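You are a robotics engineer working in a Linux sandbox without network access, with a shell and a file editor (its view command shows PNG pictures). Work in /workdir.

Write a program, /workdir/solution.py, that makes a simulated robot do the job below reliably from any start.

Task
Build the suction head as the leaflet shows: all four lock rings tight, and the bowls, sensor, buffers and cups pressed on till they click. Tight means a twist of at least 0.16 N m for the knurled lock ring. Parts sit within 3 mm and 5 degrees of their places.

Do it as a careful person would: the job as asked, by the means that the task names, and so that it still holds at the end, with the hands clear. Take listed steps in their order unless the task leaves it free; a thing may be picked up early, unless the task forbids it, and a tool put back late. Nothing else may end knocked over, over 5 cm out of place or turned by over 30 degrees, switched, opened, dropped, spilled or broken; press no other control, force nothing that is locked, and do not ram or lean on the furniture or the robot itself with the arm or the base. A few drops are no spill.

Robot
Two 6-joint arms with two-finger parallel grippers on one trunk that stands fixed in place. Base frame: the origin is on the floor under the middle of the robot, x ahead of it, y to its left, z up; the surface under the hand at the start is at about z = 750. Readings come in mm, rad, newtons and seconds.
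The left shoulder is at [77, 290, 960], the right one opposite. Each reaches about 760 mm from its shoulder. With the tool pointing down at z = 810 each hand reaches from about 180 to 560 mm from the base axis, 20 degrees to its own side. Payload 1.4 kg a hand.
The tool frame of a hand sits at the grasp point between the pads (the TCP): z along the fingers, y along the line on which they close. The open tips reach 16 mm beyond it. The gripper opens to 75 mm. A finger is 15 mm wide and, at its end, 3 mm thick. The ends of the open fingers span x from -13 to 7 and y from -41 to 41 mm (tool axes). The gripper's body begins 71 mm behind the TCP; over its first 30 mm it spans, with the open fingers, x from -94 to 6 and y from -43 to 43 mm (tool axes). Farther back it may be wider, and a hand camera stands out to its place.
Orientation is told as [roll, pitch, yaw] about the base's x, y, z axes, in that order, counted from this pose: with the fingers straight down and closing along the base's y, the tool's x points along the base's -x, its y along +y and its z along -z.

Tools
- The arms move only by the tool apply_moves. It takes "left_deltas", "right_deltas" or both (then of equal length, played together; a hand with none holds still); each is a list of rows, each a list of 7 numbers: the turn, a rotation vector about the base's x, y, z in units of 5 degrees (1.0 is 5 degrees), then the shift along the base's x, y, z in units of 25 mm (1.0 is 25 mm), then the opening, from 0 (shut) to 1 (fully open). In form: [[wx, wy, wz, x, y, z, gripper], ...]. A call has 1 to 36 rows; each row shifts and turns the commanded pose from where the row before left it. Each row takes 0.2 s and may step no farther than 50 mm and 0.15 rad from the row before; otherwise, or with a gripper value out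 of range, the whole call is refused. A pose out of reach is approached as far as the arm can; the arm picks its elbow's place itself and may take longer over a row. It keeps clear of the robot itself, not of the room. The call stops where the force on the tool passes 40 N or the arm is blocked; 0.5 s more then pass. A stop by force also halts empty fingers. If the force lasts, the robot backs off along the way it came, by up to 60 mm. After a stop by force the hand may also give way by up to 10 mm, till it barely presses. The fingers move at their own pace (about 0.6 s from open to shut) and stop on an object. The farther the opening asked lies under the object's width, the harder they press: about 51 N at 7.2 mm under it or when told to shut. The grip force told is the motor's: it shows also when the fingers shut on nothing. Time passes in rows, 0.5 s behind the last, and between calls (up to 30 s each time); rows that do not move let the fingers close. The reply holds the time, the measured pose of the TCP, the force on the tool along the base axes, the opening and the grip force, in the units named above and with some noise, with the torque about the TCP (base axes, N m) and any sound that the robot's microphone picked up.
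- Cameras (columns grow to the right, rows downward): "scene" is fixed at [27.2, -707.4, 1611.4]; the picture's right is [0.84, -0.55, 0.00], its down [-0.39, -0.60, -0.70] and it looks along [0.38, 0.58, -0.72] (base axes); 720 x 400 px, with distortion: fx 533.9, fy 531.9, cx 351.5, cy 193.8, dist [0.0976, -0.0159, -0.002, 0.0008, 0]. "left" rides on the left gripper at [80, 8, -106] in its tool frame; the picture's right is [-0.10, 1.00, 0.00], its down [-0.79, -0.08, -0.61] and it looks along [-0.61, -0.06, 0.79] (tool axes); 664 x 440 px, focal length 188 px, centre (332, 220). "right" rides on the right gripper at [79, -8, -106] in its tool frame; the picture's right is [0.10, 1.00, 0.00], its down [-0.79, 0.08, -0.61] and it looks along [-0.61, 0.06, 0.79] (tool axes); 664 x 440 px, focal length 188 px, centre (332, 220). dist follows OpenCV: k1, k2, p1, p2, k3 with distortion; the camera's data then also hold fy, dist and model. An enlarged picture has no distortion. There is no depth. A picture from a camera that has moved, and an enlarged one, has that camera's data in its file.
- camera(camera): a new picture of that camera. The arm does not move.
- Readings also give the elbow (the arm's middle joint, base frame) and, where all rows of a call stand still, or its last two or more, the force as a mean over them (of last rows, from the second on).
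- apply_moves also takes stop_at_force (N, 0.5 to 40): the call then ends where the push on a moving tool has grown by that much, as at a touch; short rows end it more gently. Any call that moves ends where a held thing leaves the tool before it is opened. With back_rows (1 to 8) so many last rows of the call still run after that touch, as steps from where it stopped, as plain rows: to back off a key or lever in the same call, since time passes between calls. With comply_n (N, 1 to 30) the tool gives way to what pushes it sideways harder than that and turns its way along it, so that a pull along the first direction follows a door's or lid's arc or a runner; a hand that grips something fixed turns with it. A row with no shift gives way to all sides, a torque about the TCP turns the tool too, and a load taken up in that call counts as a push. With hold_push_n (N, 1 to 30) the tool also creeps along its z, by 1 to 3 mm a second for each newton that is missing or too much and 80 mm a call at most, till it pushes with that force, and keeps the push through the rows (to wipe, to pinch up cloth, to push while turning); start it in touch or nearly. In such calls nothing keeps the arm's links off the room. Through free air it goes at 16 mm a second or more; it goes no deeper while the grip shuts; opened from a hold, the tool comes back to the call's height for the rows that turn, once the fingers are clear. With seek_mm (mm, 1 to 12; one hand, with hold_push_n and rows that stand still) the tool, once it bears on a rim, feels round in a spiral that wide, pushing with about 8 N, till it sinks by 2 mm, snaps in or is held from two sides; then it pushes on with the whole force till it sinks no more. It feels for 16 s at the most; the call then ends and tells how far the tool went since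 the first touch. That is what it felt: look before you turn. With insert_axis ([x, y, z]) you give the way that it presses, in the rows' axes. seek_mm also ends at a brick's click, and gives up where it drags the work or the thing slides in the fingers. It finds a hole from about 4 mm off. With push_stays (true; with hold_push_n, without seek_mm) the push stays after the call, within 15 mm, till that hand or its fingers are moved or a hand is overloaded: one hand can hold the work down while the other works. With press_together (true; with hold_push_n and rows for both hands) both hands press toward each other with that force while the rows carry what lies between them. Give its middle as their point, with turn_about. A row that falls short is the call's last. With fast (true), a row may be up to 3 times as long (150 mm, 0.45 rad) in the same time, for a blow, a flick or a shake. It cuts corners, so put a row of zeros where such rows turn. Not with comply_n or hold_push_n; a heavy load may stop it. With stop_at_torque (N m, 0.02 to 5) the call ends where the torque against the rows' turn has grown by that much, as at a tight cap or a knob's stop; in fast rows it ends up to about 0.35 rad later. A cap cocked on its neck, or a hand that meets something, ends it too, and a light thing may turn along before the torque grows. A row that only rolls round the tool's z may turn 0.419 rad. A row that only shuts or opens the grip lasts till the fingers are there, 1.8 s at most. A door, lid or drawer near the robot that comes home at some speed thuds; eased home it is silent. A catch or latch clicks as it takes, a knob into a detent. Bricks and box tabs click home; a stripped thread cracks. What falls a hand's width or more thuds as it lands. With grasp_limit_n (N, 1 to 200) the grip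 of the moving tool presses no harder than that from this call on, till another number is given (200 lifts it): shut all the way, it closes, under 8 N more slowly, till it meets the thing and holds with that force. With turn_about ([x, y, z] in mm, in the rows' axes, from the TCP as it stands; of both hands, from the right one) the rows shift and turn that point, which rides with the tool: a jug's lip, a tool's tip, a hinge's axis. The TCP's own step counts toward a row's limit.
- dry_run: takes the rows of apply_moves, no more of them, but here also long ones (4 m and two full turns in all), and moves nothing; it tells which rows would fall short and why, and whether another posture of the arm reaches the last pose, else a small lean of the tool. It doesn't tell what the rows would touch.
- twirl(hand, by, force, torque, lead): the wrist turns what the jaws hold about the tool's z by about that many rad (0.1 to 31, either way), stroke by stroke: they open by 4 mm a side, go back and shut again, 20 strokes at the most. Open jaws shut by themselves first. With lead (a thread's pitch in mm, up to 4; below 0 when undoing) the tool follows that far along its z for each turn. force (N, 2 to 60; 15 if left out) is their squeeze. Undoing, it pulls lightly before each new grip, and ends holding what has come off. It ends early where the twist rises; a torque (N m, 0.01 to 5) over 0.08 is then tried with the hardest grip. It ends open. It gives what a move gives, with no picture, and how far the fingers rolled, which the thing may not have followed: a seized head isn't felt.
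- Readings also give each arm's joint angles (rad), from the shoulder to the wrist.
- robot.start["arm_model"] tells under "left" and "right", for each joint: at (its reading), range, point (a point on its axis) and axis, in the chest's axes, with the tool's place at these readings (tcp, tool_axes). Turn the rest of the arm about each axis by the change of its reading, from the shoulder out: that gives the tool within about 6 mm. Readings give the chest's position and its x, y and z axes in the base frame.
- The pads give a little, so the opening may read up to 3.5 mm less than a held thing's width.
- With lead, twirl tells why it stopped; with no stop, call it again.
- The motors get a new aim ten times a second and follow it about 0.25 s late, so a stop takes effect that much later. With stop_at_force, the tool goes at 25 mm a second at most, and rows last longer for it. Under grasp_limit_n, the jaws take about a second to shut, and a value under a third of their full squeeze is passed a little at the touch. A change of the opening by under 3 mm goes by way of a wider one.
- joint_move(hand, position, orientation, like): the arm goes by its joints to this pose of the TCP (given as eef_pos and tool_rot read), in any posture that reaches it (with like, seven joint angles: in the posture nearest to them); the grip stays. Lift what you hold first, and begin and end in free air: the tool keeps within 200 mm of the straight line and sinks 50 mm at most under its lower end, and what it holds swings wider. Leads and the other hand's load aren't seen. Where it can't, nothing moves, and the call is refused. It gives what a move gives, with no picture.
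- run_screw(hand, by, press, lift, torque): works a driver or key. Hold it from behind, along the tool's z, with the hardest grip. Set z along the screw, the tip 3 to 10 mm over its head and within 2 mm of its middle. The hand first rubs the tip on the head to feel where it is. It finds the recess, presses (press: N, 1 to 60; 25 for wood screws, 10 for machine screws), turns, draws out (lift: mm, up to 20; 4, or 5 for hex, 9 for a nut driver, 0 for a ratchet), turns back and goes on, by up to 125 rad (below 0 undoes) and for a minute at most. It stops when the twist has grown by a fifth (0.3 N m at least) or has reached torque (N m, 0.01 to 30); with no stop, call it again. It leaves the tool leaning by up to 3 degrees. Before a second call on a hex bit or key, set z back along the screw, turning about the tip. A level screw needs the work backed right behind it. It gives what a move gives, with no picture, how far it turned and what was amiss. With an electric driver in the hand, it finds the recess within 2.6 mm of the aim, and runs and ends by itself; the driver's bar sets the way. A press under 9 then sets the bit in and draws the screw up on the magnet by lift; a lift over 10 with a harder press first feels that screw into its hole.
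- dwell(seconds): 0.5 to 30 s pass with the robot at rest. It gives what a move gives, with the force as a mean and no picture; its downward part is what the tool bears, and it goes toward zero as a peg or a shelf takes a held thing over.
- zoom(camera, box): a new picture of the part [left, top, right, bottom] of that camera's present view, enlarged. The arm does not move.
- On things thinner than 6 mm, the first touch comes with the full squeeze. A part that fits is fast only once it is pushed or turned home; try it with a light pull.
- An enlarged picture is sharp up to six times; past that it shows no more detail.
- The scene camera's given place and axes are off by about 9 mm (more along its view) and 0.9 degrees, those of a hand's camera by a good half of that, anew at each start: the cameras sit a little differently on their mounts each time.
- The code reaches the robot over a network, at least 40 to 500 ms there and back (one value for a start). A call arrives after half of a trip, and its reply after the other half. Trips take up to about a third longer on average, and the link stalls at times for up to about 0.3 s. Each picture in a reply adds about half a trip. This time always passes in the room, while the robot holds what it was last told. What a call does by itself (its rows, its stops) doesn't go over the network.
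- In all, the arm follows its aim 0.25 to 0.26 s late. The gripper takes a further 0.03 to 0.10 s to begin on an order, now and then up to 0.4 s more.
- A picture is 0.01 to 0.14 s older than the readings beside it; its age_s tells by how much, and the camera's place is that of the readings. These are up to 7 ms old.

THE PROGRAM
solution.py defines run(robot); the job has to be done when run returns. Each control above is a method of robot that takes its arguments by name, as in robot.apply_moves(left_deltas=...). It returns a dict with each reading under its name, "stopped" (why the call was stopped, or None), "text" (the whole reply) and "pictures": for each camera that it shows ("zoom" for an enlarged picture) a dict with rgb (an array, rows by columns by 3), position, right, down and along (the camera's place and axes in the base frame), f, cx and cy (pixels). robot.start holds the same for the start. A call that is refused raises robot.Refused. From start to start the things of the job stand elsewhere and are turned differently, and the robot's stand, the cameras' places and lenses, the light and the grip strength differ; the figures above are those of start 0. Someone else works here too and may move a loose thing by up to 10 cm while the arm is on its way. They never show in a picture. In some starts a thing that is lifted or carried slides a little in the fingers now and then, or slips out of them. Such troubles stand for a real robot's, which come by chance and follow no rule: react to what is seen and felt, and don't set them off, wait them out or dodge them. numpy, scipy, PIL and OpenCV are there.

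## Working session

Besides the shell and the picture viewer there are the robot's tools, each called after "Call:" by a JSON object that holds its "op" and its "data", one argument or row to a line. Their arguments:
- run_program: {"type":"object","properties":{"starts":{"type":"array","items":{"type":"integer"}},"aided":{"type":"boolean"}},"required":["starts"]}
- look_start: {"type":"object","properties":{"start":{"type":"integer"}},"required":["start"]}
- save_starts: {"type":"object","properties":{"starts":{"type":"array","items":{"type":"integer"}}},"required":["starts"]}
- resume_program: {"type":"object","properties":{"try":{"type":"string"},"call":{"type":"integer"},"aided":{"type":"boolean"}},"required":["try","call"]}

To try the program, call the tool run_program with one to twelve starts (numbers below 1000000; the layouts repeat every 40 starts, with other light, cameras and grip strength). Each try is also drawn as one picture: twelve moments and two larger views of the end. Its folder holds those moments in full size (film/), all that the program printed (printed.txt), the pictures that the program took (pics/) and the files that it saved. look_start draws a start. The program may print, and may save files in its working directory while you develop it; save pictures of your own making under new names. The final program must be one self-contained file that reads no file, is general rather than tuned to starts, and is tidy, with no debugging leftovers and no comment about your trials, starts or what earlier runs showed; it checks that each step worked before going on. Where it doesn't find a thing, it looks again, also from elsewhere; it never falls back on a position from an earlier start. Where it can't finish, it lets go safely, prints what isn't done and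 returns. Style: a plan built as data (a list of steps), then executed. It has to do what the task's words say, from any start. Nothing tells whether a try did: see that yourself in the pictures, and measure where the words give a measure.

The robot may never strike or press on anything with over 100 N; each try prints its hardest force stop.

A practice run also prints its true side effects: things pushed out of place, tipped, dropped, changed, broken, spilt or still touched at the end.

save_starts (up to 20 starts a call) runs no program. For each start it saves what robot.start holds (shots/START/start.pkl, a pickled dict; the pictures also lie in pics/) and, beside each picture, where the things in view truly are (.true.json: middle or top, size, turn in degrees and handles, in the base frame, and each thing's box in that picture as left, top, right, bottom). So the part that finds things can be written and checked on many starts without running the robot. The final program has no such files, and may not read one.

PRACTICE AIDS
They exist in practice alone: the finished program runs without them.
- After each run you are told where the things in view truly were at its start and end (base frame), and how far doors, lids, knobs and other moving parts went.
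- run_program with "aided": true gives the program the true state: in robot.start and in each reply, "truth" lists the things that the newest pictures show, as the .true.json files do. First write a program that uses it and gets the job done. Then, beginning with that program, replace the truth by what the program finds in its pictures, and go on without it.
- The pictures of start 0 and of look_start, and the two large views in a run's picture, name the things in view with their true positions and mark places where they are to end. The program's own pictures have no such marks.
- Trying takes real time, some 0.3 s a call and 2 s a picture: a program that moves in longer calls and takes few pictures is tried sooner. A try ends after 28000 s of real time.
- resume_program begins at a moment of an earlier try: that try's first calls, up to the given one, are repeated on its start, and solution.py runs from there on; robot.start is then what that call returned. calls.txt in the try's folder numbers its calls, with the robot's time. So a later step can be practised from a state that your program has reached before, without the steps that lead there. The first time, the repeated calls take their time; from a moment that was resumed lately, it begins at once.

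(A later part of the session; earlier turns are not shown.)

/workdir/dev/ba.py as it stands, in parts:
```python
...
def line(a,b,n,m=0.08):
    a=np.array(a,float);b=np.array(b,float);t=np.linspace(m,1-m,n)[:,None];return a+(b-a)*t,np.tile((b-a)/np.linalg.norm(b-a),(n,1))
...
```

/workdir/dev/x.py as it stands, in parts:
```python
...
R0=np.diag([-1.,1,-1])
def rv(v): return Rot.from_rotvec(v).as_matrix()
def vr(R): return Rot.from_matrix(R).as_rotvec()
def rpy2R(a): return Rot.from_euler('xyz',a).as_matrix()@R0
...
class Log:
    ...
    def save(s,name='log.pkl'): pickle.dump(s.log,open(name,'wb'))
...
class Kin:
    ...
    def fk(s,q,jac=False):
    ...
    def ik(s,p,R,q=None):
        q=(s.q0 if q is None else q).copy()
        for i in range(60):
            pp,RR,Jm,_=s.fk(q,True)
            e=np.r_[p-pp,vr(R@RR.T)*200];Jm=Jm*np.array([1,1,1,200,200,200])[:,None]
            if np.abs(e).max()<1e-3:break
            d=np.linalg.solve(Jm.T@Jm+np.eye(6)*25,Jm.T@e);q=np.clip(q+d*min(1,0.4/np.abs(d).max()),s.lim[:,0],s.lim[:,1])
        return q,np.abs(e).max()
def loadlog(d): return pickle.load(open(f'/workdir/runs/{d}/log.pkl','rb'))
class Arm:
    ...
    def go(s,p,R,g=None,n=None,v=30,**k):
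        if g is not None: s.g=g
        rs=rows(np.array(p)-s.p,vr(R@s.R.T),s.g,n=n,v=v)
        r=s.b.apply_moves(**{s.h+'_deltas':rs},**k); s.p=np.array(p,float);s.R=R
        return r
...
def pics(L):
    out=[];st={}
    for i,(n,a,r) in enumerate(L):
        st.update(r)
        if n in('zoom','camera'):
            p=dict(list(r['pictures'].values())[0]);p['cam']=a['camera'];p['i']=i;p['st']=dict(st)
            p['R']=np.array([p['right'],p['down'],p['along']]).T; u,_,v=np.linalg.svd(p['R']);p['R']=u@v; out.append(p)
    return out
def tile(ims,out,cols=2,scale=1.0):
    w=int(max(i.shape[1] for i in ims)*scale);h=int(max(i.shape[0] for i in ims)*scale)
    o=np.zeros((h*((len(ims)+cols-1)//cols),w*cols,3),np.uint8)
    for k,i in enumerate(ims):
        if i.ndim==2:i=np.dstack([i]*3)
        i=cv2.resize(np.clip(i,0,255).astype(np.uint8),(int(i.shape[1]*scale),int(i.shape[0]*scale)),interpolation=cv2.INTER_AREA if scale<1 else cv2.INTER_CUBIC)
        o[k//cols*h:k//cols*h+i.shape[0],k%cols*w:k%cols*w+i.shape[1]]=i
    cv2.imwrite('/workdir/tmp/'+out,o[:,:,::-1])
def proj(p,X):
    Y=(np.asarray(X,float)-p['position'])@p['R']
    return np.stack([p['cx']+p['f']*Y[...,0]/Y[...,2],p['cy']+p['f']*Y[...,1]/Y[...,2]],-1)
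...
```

```bash
cd /workdir; cat > dev/kin1.py <<'EOF'
from ba import *
d,V=pickle.load(open('/workdir/tmp/V2.pkl','rb'))
O=np.array([447.8,-94.9,762]);Rm=rv([0,0,np.radians(1.05)])
OUT={}
for run in (1,41,81):
  L=loadlog(f'008_start{run}')
  for h in('left','right'):
    k=Kin(L[0][2],h);W=[p for p in V if p['run']==run and p['cam']==h]
    cp=[];cR=[]
    for p in W:
        tp=np.array(p['st'][h+'_eef_pos']);tR=rpy2R(p['st'][h+'_tool_rot']);cp.append(tR.T@(p['read'][0]-tp));cR.append(tR.T@p['read'][1])
    cR=Rot.from_matrix(cR).mean().as_matrix();sd=np.std(cp,0);cp=np.mean(cp,0)
    print(run,h,cp,sd,np.round(vr(cR)*1000,1))
    E=[];Q=[];TP=[];TR=[];DQ=[];TAU=[]
    for p in W:
        tR=p['read'][1]@cR.T;tp=p['read'][0]-tR@cp;q,e=k.ik(tp,tR,np.array(p['st'][h+'_joint angles'])[J])
        R=Rm@p['R']@cR.T;pp=O+Rm@p['position']-R@cp
        E.append(np.r_[pp-tp,np.degrees(vr(R@tR.T))]);Q.append(q);TP.append(O+Rm@p['position']);TR.append(Rm@p['R'])
        prev=[r for n,a,r in L[:p['i']-1] if h+'_joint angles' in r][-1];DQ.append(q-np.array(prev[h+'_joint angles'])[J])
    E=np.array(E);print('  tcp err mean',E.mean(0),'sd',E.std(0))
    OUT[run,h]=dict(k=k,cp=cp,cR=cR,Q=np.array(Q),TP=np.array(TP),TR=np.array(TR),DQ=np.array(DQ))
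pickle.dump(OUT,open('/workdir/tmp/K.pkl','wb'))
EOF
cat > dev/kin2.py <<'EOF'
from ba import *
OUT=pickle.load(open('/workdir/tmp/K.pkl','rb'))
def grav(k,q):
    p,R,Jm,pt=k.fk(q,True);ax=Jm[3:].T
    m=[(1,(pt[1]+pt[2])/2,1.3),(2,(pt[2]+pt[3])/2,1.0),(3,pt[4],.45),(4,pt[5],.4),(5,p+R@np.array([-10,0,-105]),.75)]
    return np.array([sum(ax[i]@np.cross(c-pt[i],[0,0,-9.81*w])/1000 for j,c,w in m if j>=i) for i in range(6)])
for key,o in OUT.items():
    k=o['k'];G=np.array([grav(k,q) for q in o['Q']]);S=np.sign(o['DQ'])
    def pred(x,mode):
        r=[]
        for q,g,s,tp,tR in zip(o['Q'],G,S,o['TP'],o['TR']):
            dq=x[:6]/1000
            if 'g' in mode: dq=dq+x[18:24]*g/1000
            if 'b' in mode: dq=dq+x[24:30]*s/1000
            if 's' in mode: dq=dq+x[30:36]*np.tanh(g/.05)/1000
            if 'k' in mode: dq=dq+x[36:42]*(q-o['Q'].mean(0))/1000
            p,R=k.fk(q+dq);c=p+R@(o['cp']+x[6:9]);Rc=R@rv(x[9:12]/1000)@o['cR']
            B=rv(x[15:18]/1000);c=B@(c-[448,-95,762])+[448,-95,762]+x[12:15];Rc=B@Rc
            r.append(np.r_[(c+Rc@[0,0,130])-(tp+tR@[0,0,130]),vr(Rc@tR.T)*200])
        return np.array(r)
    print(key)
    for mode in('','g','gb','gs','gk'):
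        x=least_squares(lambda x:np.r_[pred(x,mode).ravel(),x[:6]*.003,x[6:9]*.03,x[9:12]*.02,x[12:15]*.01,x[15:17]*.1,x[17:]*.003],np.zeros(42),loss='soft_l1',max_nfev=12).x
        r=pred(x,mode);print('  %-3s'%mode,'mad mm',np.median(np.abs(r[:,:3]),0)*1.48,'deg',np.median(np.abs(r[:,3:]),0)*1.48/200*57.3, {'':'','g':'','gb':x[24:30],'gs':x[30:36],'gk':x[36:42]}[mode])
        if mode=='g': print('     off',x[:6].round(0),'cam',x[6:12].round(1),'base',x[12:18].round(1),'g',x[18:24].round(1))
EOF
cd dev; python3 kin1.py; time python3 kin2.py
```

```text
1 left [  79.58    8.19 -106.19] [0.9  0.5  0.44] [-496.5 -548.1 1602.2]
  tcp err mean [ 0.01 -2.91  0.68  1.93 -1.93 -2.02] sd [5.7  2.26 3.93 0.8  1.86 0.58]
1 right [  79.     -7.75 -105.75] [0.63 1.09 0.32] [-533.2 -484.1 1415.6]
  tcp err mean [ 0.14  3.53 -3.64  1.11 -2.11  2.74] sd [ 7.77 11.4   4.9   1.97  3.38  1.32]
41 left [  79.18    7.51 -105.85] [0.54 0.84 0.26] [-495.7 -547.6 1601.1]
  tcp err mean [-0.37  0.42  5.48  1.82 -1.98 -1.43] sd [5.03 2.76 1.69 0.35 0.51 0.38]
41 right [  79.95   -8.25 -106.13] [1.13 0.7  0.35] [-533.1 -483.2 1415.9]
  tcp err mean [ 1.51  6.28 -1.88  0.65 -2.83  2.72] sd [3.85 3.49 3.4  1.29 1.93 0.84]
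81 left [  79.85    7.54 -106.3 ] [0.7  0.81 0.29] [-495.8 -547.4 1601.8]
  tcp err mean [-0.25 -1.33  5.36  1.97 -2.07 -1.84] sd [4.66 4.52 2.21 0.49 0.74 0.47]
81 right [  79.82   -7.29 -106.13] [0.93 0.82 0.38] [-533.2 -483.6 1416. ]
  tcp err mean [ 1.83  3.31 -0.46  1.06 -2.09  1.87] sd [ 8.73 11.82  7.3   1.98  3.29  2.64]
(1, 'left')
      mad mm [0.87 0.94 0.49] deg [0.17 0.14 0.25] 
  g   mad mm [0.82 1.03 0.46] deg [0.08 0.13 0.23] 
     off [ -4.   9.  10. -17.  24. -43.] cam [ 3.9  1.3  1.3 -3.1 -2.2 13.3] base [  1.5  -8.8  13.9  -3.  -20.9   6.9] g [ 0.   0.5  0.5  9.6 21.5 27. ]
  gb  mad mm [0.33 0.36 0.26] deg [0.08 0.06 0.08] [-2.82 -1.26 -0.2   0.13 -0.94 -1.84]
  gs  mad mm [0.74 0.9  0.44] deg [0.08 0.11 0.24] [0.   5.14 5.04 1.95 1.64 0.57]
  gk  mad mm [0.79 1.01 0.38] deg [0.08 0.12 0.22] [ 1.08 -4.25  0.92  1.68 -2.27 -0.97]
(1, 'right')
      mad mm [0.67 1.21 1.04] deg [0.17 0.18 0.25] 
  g   mad mm [0.83 1.1  0.71] deg [0.17 0.13 0.26] 
     off [  7.   1. -13. -50.   7. -28.] cam [-1.5  1.1 10.3 -5.7  4.9 -0.9] base [ -6.    0.1  11.1   5.4 -19.4  16.6] g [-0.   1.1  3.1  5.2 28.9 16.2]
  gb  mad mm [0.43 0.48 0.49] deg [0.13 0.11 0.12] [-2.6  -0.76 -0.05 -0.29 -1.09 -2.51]
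  gs  mad mm [0.76 1.14 0.61] deg [0.14 0.14 0.24] [-0.    0.27 -8.2   2.49 -1.96 -3.17]
  gk  mad mm [0.67 0.81 0.56] deg [0.17 0.14 0.18] [-11.39  -4.85  -1.85   3.15   9.58  -1.85]
(41, 'left')
      mad mm [0.78 1.15 0.56] deg [0.13 0.15 0.26] 
  g   mad mm [0.75 0.98 0.48] deg [0.08 0.1  0.24] 
     off [ -5.   3.  17. -17.  24. -41.] cam [ 4.8 -0.1 -4.6 -0.1  5.6  3.4] base [  2.3  -7.   12.6  -1.7 -21.2   6.4] g [-0.   0.7 -0.4  9.6 17.8 23.2]
  gb  mad mm [0.17 0.28 0.25] deg [0.04 0.06 0.04] [-2.96 -0.92 -0.26 -0.18 -1.19 -0.79]
  gs  mad mm [0.81 0.94 0.5 ] deg [0.09 0.1  0.24] [ 0.    2.22  8.42  1.4   1.98 -0.69]
  gk  mad mm [0.75 0.93 0.46] deg [0.08 0.08 0.23] [-1.84 -1.08  1.18  1.96 -5.43 -0.44]
(41, 'right')
      mad mm [0.89 1.39 0.49] deg [0.14 0.21 0.22] 
  g   mad mm [0.52 0.8  0.43] deg [0.08 0.11 0.18] 
     off [ 14.  -3.  -4. -58.   7. -29.] cam [ 1.5 -1.7  7.2  0.3  7.8 -0.2] base [ -5.2  -1.5   9.6   0.2 -14.1   8.9] g [ 0.   1.2  1.8  6.8 15.9 25.7]
  gb  mad mm [0.4  0.39 0.31] deg [0.08 0.07 0.05] [-2.72 -0.56 -0.7  -0.79 -1.3  -0.86]
  gs  mad mm [0.57 0.93 0.42] deg [0.06 0.12 0.17] [-0.   -1.7  -1.88  2.06 -1.97 -0.79]
  gk  mad mm [0.48 0.65 0.34] deg [0.1  0.11 0.16] [-10.96  -9.66  -5.15  -7.88  -2.84  -0.3 ]
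(81, 'left')
      mad mm [1.04 1.04 0.31] deg [0.12 0.18 0.24] 
  g   mad mm [0.95 0.78 0.38] deg [0.08 0.09 0.22] 
     off [ -5.   4.  15. -17.  24. -35.] cam [ 5.8 -2.2 -5.3 -5.3  8.4 17.6] base [  3.6  -8.6  12.6  -3.2 -20.6   6.7] g [-0.   0.8 -0.  10.2 17.4 27.2]
  gb  mad mm [0.26 0.23 0.18] deg [0.06 0.06 0.04] [-2.97 -0.78 -0.1  -0.44 -0.99 -0.95]
  gs  mad mm [0.95 0.87 0.42] deg [0.11 0.15 0.22] [ 0.   -2.37  1.32  0.1   2.21  1.78]
  gk  mad mm [0.97 0.92 0.45] deg [0.09 0.09 0.19] [-2.64  0.96  0.71 -3.04 -6.24 -0.81]
(81, 'right')
      mad mm [1.14 1.75 1.01] deg [0.29 0.34 0.35] 
  g   mad mm [1.23 1.6  0.76] deg [0.21 0.35 0.33] 
     off [  9. -10.  -7. -46.   5. -18.] cam [ -7.4  -2.    6.9  -2.5   6.  -16.9] base [ -3.8  -2.    5.3   0.4 -12.4   9.6] g [-0.   1.2  1.7  4.3 18.1  5.4]
  gb  mad mm [0.93 1.01 0.63] deg [0.2  0.22 0.2 ] [-2.63 -0.95 -0.51 -0.82 -1.13 -1.38]
  gs  mad mm [1.58 2.08 0.83] deg [0.13 0.3  0.32] [ 0.   -4.93 -3.84  3.23  0.39  1.49]
  gk  mad mm [1.21 2.25 0.76] deg [0.23 0.3  0.32] [ -8.97 -24.92  -8.73  -6.04  13.34   1.08]
real	1m30.623s
user	2m2.216s
sys	0m0.055s
```

```bash
cd /workdir && cat > solution.py <<'EOF'
import sys; sys.path.insert(0,'/workdir/dev')
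from x import *
def run(robot):
    b=Log(robot); A={h:Arm(b,h) for h in ('left','right')}
    S=dict(robot.start['pictures']['scene']); S['R']=np.array([S['right'],S['down'],S['along']]).T
    def sz(pt,size):
        u,v=proj(S,pt); w=max(60,S['f']*size/2/np.linalg.norm(np.array(pt)-S['position']));hh=w*400/720
        u=np.clip(u,w,720-w);v=np.clip(v,hh,400-hh)
        b.zoom(camera='scene',box=[float(u-w),float(v-hh),float(u+w),float(v+hh)])
    A['right'].go([280,-450,1000],R0)
    a=A['left']
    d=np.array([330,300,900])-S['position']; az=np.arctan2(d[1],d[0])+np.pi/2
    for yaw,g in((0,1),(-np.pi/2,1),(-np.pi/2,0.3),(0,0.3)):
        a.go([330,300,900],rv([0,0,az+yaw])@R0,g,n=16); b.dwell(seconds=.5)
        sz([330,300,1000],600); sz([330,300,950],330)
    a.go([300,200,1050],R0,1)
    for t in robot.start['truth']['things'] if isinstance(robot.start['truth'],dict) else robot.start['truth']:
        if t['centre'][1]>-200: sz(t['centre'],50)
    sz([430,-50,820],50)
    b.save()
EOF
```

```text
(no output)
```

Call:
{"op": "run_program", "data": {
  "starts": [12],
  "aided": true
}}

```text
start 12: the program ran to its end; ended at 29 s after 31 calls; force stops 0; side effects: none; picture: runs/009_start12/film.png
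truly, at the start (base frame, mm): coil spring middle [284.0, 233.0, 775.0], turned 111.0 degrees; coil spring middle [323.0, 118.0, 775.0], turned -9.0 degrees; coil spring middle [311.0, 310.0, 775.0], turned 126.0 degrees; coil spring middle [359.0, 317.0, 775.0], turned 177.0 degrees; air filter middle [445.0, 239.0, 774.0], turned -159.0 degrees; air filter middle [352.0, 393.0, 762.0], turned -123.0 degrees; knurled lock ring middle [261.0, 87.0, 769.0], turned -29.0 degrees; suction cup middle [307.0, -156.0, 780.0], turned -103.0 degrees; knurled lock ring middle [437.0, 415.0, 757.0], turned -17.0 degrees; suction cup middle [267.0, -310.0, 780.0], turned -4.0 degrees; knurled lock ring middle [234.0, 270.0, 763.0], turned 87.0 degrees; suction cup middle [547.0, -299.0, 768.0], turned -69.0 degrees; knurled lock ring middle [448.0, 118.0, 769.0], turned -167.0 degrees; suction cup middle [532.0, -429.0, 780.0], turned 114.0 degrees; filter bowl middle [364.0, -279.0, 780.0], turned 39.0 degrees; buffer peg middle [246.0, 33.0, 790.0], turned 62.0 degrees
truly, at the end (base frame, mm): coil spring middle [284.0, 233.0, 775.0], turned 111.0 degrees; coil spring middle [323.0, 118.0, 775.0], turned -9.0 degrees; coil spring middle [311.0, 310.0, 775.0], turned 126.0 degrees; coil spring middle [359.0, 317.0, 775.0], turned 177.0 degrees; air filter middle [445.0, 239.0, 774.0], turned -159.0 degrees; air filter middle [352.0, 393.0, 762.0], turned -123.0 degrees; knurled lock ring middle [261.0, 87.0, 769.0], turned -29.0 degrees; suction cup middle [307.0, -156.0, 780.0], turned -103.0 degrees; knurled lock ring middle [437.0, 415.0, 757.0], turned -17.0 degrees; suction cup middle [267.0, -310.0, 780.0], turned -4.0 degrees; knurled lock ring middle [234.0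, 270.0, 763.0], turned 87.0 degrees; suction cup middle [547.0, -299.0, 768.0], turned -69.0 degrees; knurled lock ring middle [448.0, 118.0, 769.0], turned -167.0 degrees; suction cup middle [532.0, -429.0, 780.0], turned 114.0 degrees; filter bowl middle [364.0, -279.0, 780.0], turned 39.0 degrees; buffer peg middle [246.0, 33.0, 790.0], turned 62.0 degrees
```

```bash
cd /workdir; rm tmp/a.png; python3 - <<'EOF'
import sys; sys.path.insert(0,'/workdir/dev')
from x import *
P=pics(loadlog('009_start12')); ims=[]
def toolview(p,plane,xr,zr,res,off=0):
    tp=np.array(p['st']['left_eef_pos']);tR=rpy2R(p['st']['left_tool_rot'])
    a=np.arange(xr[0],xr[1],res);z=np.arange(zr[0],zr[1],res);G=np.zeros((len(z),len(a),3));G[...,plane]=a;G[...,2]=z[:,None];G[...,1-plane]=off
    uv=proj(p,G@tR.T+tp).astype(np.float32)-.5;o=cv2.remap(p['rgb'],uv[...,0],uv[...,1],cv2.INTER_CUBIC);o=(255*(o/255.)**.55).astype(np.uint8)
    for x in range(-200,201,20):
        u=int((x-xr[0])/res);cv2.line(o,(u,0),(u,6),(255,0,0));cv2.putText(o,str(x),(u-12,18),0,.33,(255,0,0))
    for x in range(-300,101,20):
        u=int((x-zr[0])/res);cv2.line(o,(0,u),(6,u),(255,0,0));cv2.putText(o,str(x),(8,u+4),0,.33,(255,0,0))
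    cv2.drawMarker(o,(int(-xr[0]/res),int(-zr[0]/res)),(0,255,0),0,10)
    return o
ims=[toolview(P[0],0,(-150,150),(-270,40),.55),toolview(P[2],1,(-150,150),(-270,40),.55),toolview(P[4],1,(-150,150),(-270,40),.55)]
tile(ims,'a.png',3,1)
print(len(P))
EOF
```

```text
21
```

View /workdir/tmp/a.png

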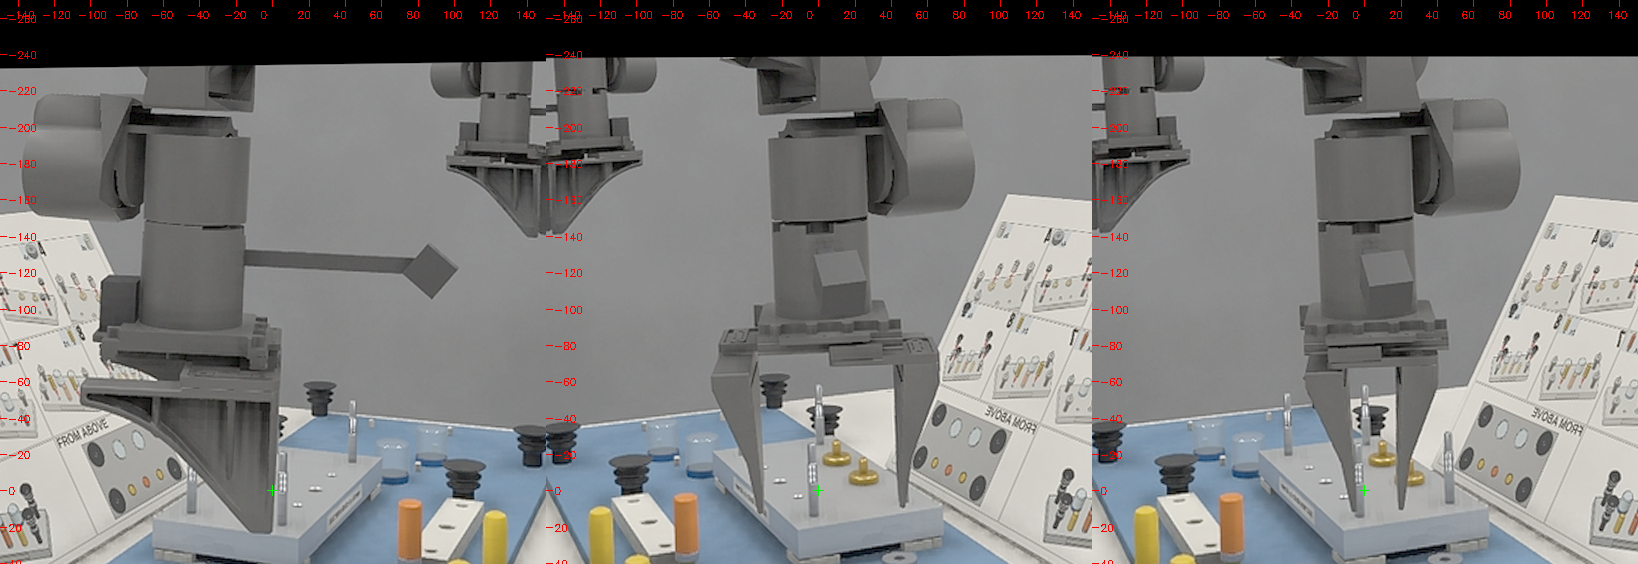

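```bash
cd /workdir; rm tmp/a.png; python3 - <<'EOF'
import sys; sys.path.insert(0,'/workdir/dev')
from x import *
P=pics(loadlog('009_start12'))
g=lambda o:(255*(o/255.)**.6).astype(np.uint8)
tile([g(P[i]['rgb'][:,100:620]) for i in (7,5,3)],'a.png',3,1)
tile([g(P[i]['rgb'][60:340,230:490]) for i in (8,10,12,13,14,15,16,17,19,20)],'b.png',5,1.2)
EOF
```

```text
(no output)
```

View /workdir/tmp/a.png

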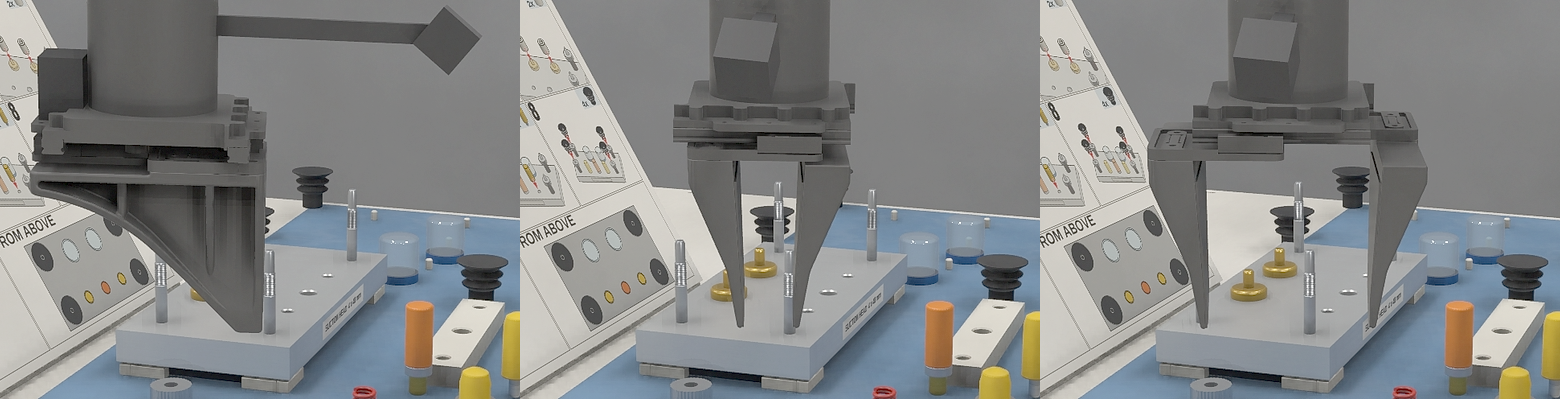

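View /workdir/tmp/b.png

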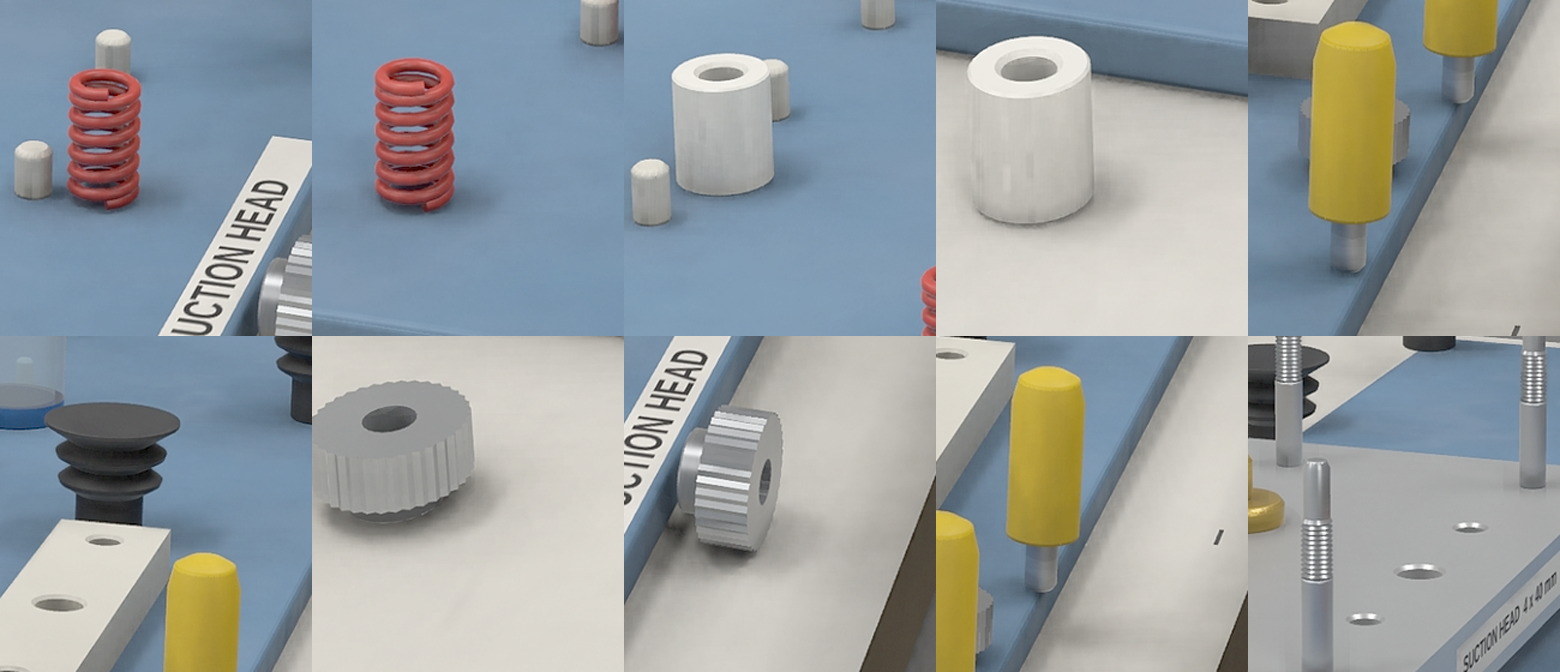

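```bash
cd /workdir; cat > dev/fr1.py <<'EOF'
from x import *
np.set_printoptions(precision=1,suppress=True,linewidth=170)
OUT=pickle.load(open('/workdir/tmp/K.pkl','rb'))
def grav(k,q):
    p,R,Jm,pt=k.fk(q,True);ax=Jm[3:].T
    m=[(1,(pt[1]+pt[2])/2,1.3),(2,(pt[2]+pt[3])/2,1.0),(3,pt[4],.45),(4,pt[5],.4),(5,p+R@np.array([-10,0,-105]),.75)]
    return np.array([sum(ax[i]@np.cross(c-pt[i],[0,0,-9.81*w])/1000 for j,c,w in m if j>=i) for i in range(6)])
for run in(1,41,81):
  L=loadlog(f'008_start{run}')
  for h in('left','right'):
    o=OUT[run,h];k=o['k'];pc=np.array(L[0][2][h+'_eef_pos']);Rc=rpy2R(L[0][2][h+'_tool_rot']);qp=k.q0;E=[];n=0;EE=[]
    for i,(nm,a,r) in enumerate(L):
        if h+'_deltas' in a:
            for row in a[h+'_deltas']: pc=pc+np.array(row[3:6])*25;Rc=rv(np.array(row[:3])*np.radians(5))@Rc
            q1=np.array(r[h+'_joint angles'])[J];qc,e=k.ik(pc,Rc,q1)
            if L[i+1][0]=='zoom' and L[i+1][1]['camera']==h:
                p=L[i+1][2]['pictures']['zoom'];tR=np.array([p['right'],p['down'],p['along']]).T@o['cR'].T;q,e=k.ik(p['position']-tR@o['cp'],tR,q1)
                E.append([(q-qc)*1000,qc-qp,grav(k,q),(q-q1)*1000])
            qp=qc
    E=np.array(E);print(run,h)
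    for j in range(6):
        m=np.abs(E[:,1,j])>.05;s=np.sign(E[m,1,j]);g=E[m,2,j];A=np.c_[s*0+1,s,g,s*np.abs(g)] if j else np.c_[s*0+1,s]
        x=least=np.linalg.lstsq(A,E[m,0,j],rcond=None)[0];print('  ',j,x,'res',np.round(1.48*np.median(np.abs(A@x-E[m,0,j])),1),'g',np.round([g.min(),g.max()],1),'creep',np.round(np.median(E[m,3,j]*s),1))
  if run==41:break
EOF
cd dev; python3 fr1.py
```

```text
1 left
   0 [-4.3 -4.3] res 2.2 g [0. 0.] creep 1.4
   1 [12.5  7.5 -1.3 -2.2] res 5.8 g [ 4.3 12.7] creep -0.1
   2 [  33.3 -115.9   -3.8   18.4] res 8.4 g [5.  6.1] creep -1.3
   3 [ -8.3 -10.2   1.8   6.7] res 5.6 g [-0.1  1. ] creep -0.0
   4 [-1.9 -7.4  3.9  2.9] res 2.8 g [-0.5  0.4] creep 0.5
   5 [ -1.8  -5.    5.8 -23.1] res 2.7 g [-0.1  0.1] creep 0.6
1 right
   0 [-1.1 -4.9] res 2.7 g [0. 0.] creep -0.3
   1 [-0.5 -0.8  0.7 -1.6] res 4.7 g [ 2.  11.9] creep 0.9
   2 [-48.3  22.8   7.9  -6. ] res 6.6 g [4.7 6.1] creep -2.7
   3 [ 3.9 -5.9 -5.9 -2.7] res 5.0 g [-0.4  1. ] creep 0.5
   4 [-1.2 -8.2 10.6  1.5] res 2.8 g [-0.5  0.4] creep -0.0
   5 [ -0.9  -5.4 -16.    9.1] res 3.3 g [-0.1  0.1] creep 1.8
41 left
   0 [-0.3 -5.5] res 1.1 g [0. 0.] creep -0.2
   1 [ -3.7 -12.6   0.8  -0.1] res 3.7 g [ 4.4 12.7] creep 1.0
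   2 [-45.6  63.9   7.3 -13.2] res 6.8 g [5.  6.1] creep 1.0
   3 [ 4.2 -2.3 -0.1 -8.1] res 4.5 g [-0.1  1. ] creep 0.3
   4 [-3.1 -8.9  2.7  3.8] res 3.0 g [-0.5  0.4] creep 0.5
   5 [ -0.3  -6.3 -14.2 -14.4] res 2.5 g [-0.1  0.1] creep 0.7
41 right
   0 [-6.2 -3.6] res 2.7 g [0. 0.] creep 0.0
   1 [-0.2 -3.8 -0.  -0.9] res 3.6 g [ 2.  11.9] creep 0.8
   2 [-17.   12.    3.5  -3.9] res 4.8 g [4.7 6.1] creep 0.2
   3 [ 3.1 -6.1 -1.7 -0.9] res 6.1 g [-0.4  1. ] creep -0.2
   4 [-1.8 -7.3 15.5  0.4] res 2.8 g [-0.5  0.4] creep 0.0
   5 [ -7.1  -6.1 -11.2  -5.6] res 5.3 g [-0.1  0.1] creep 0.9
```

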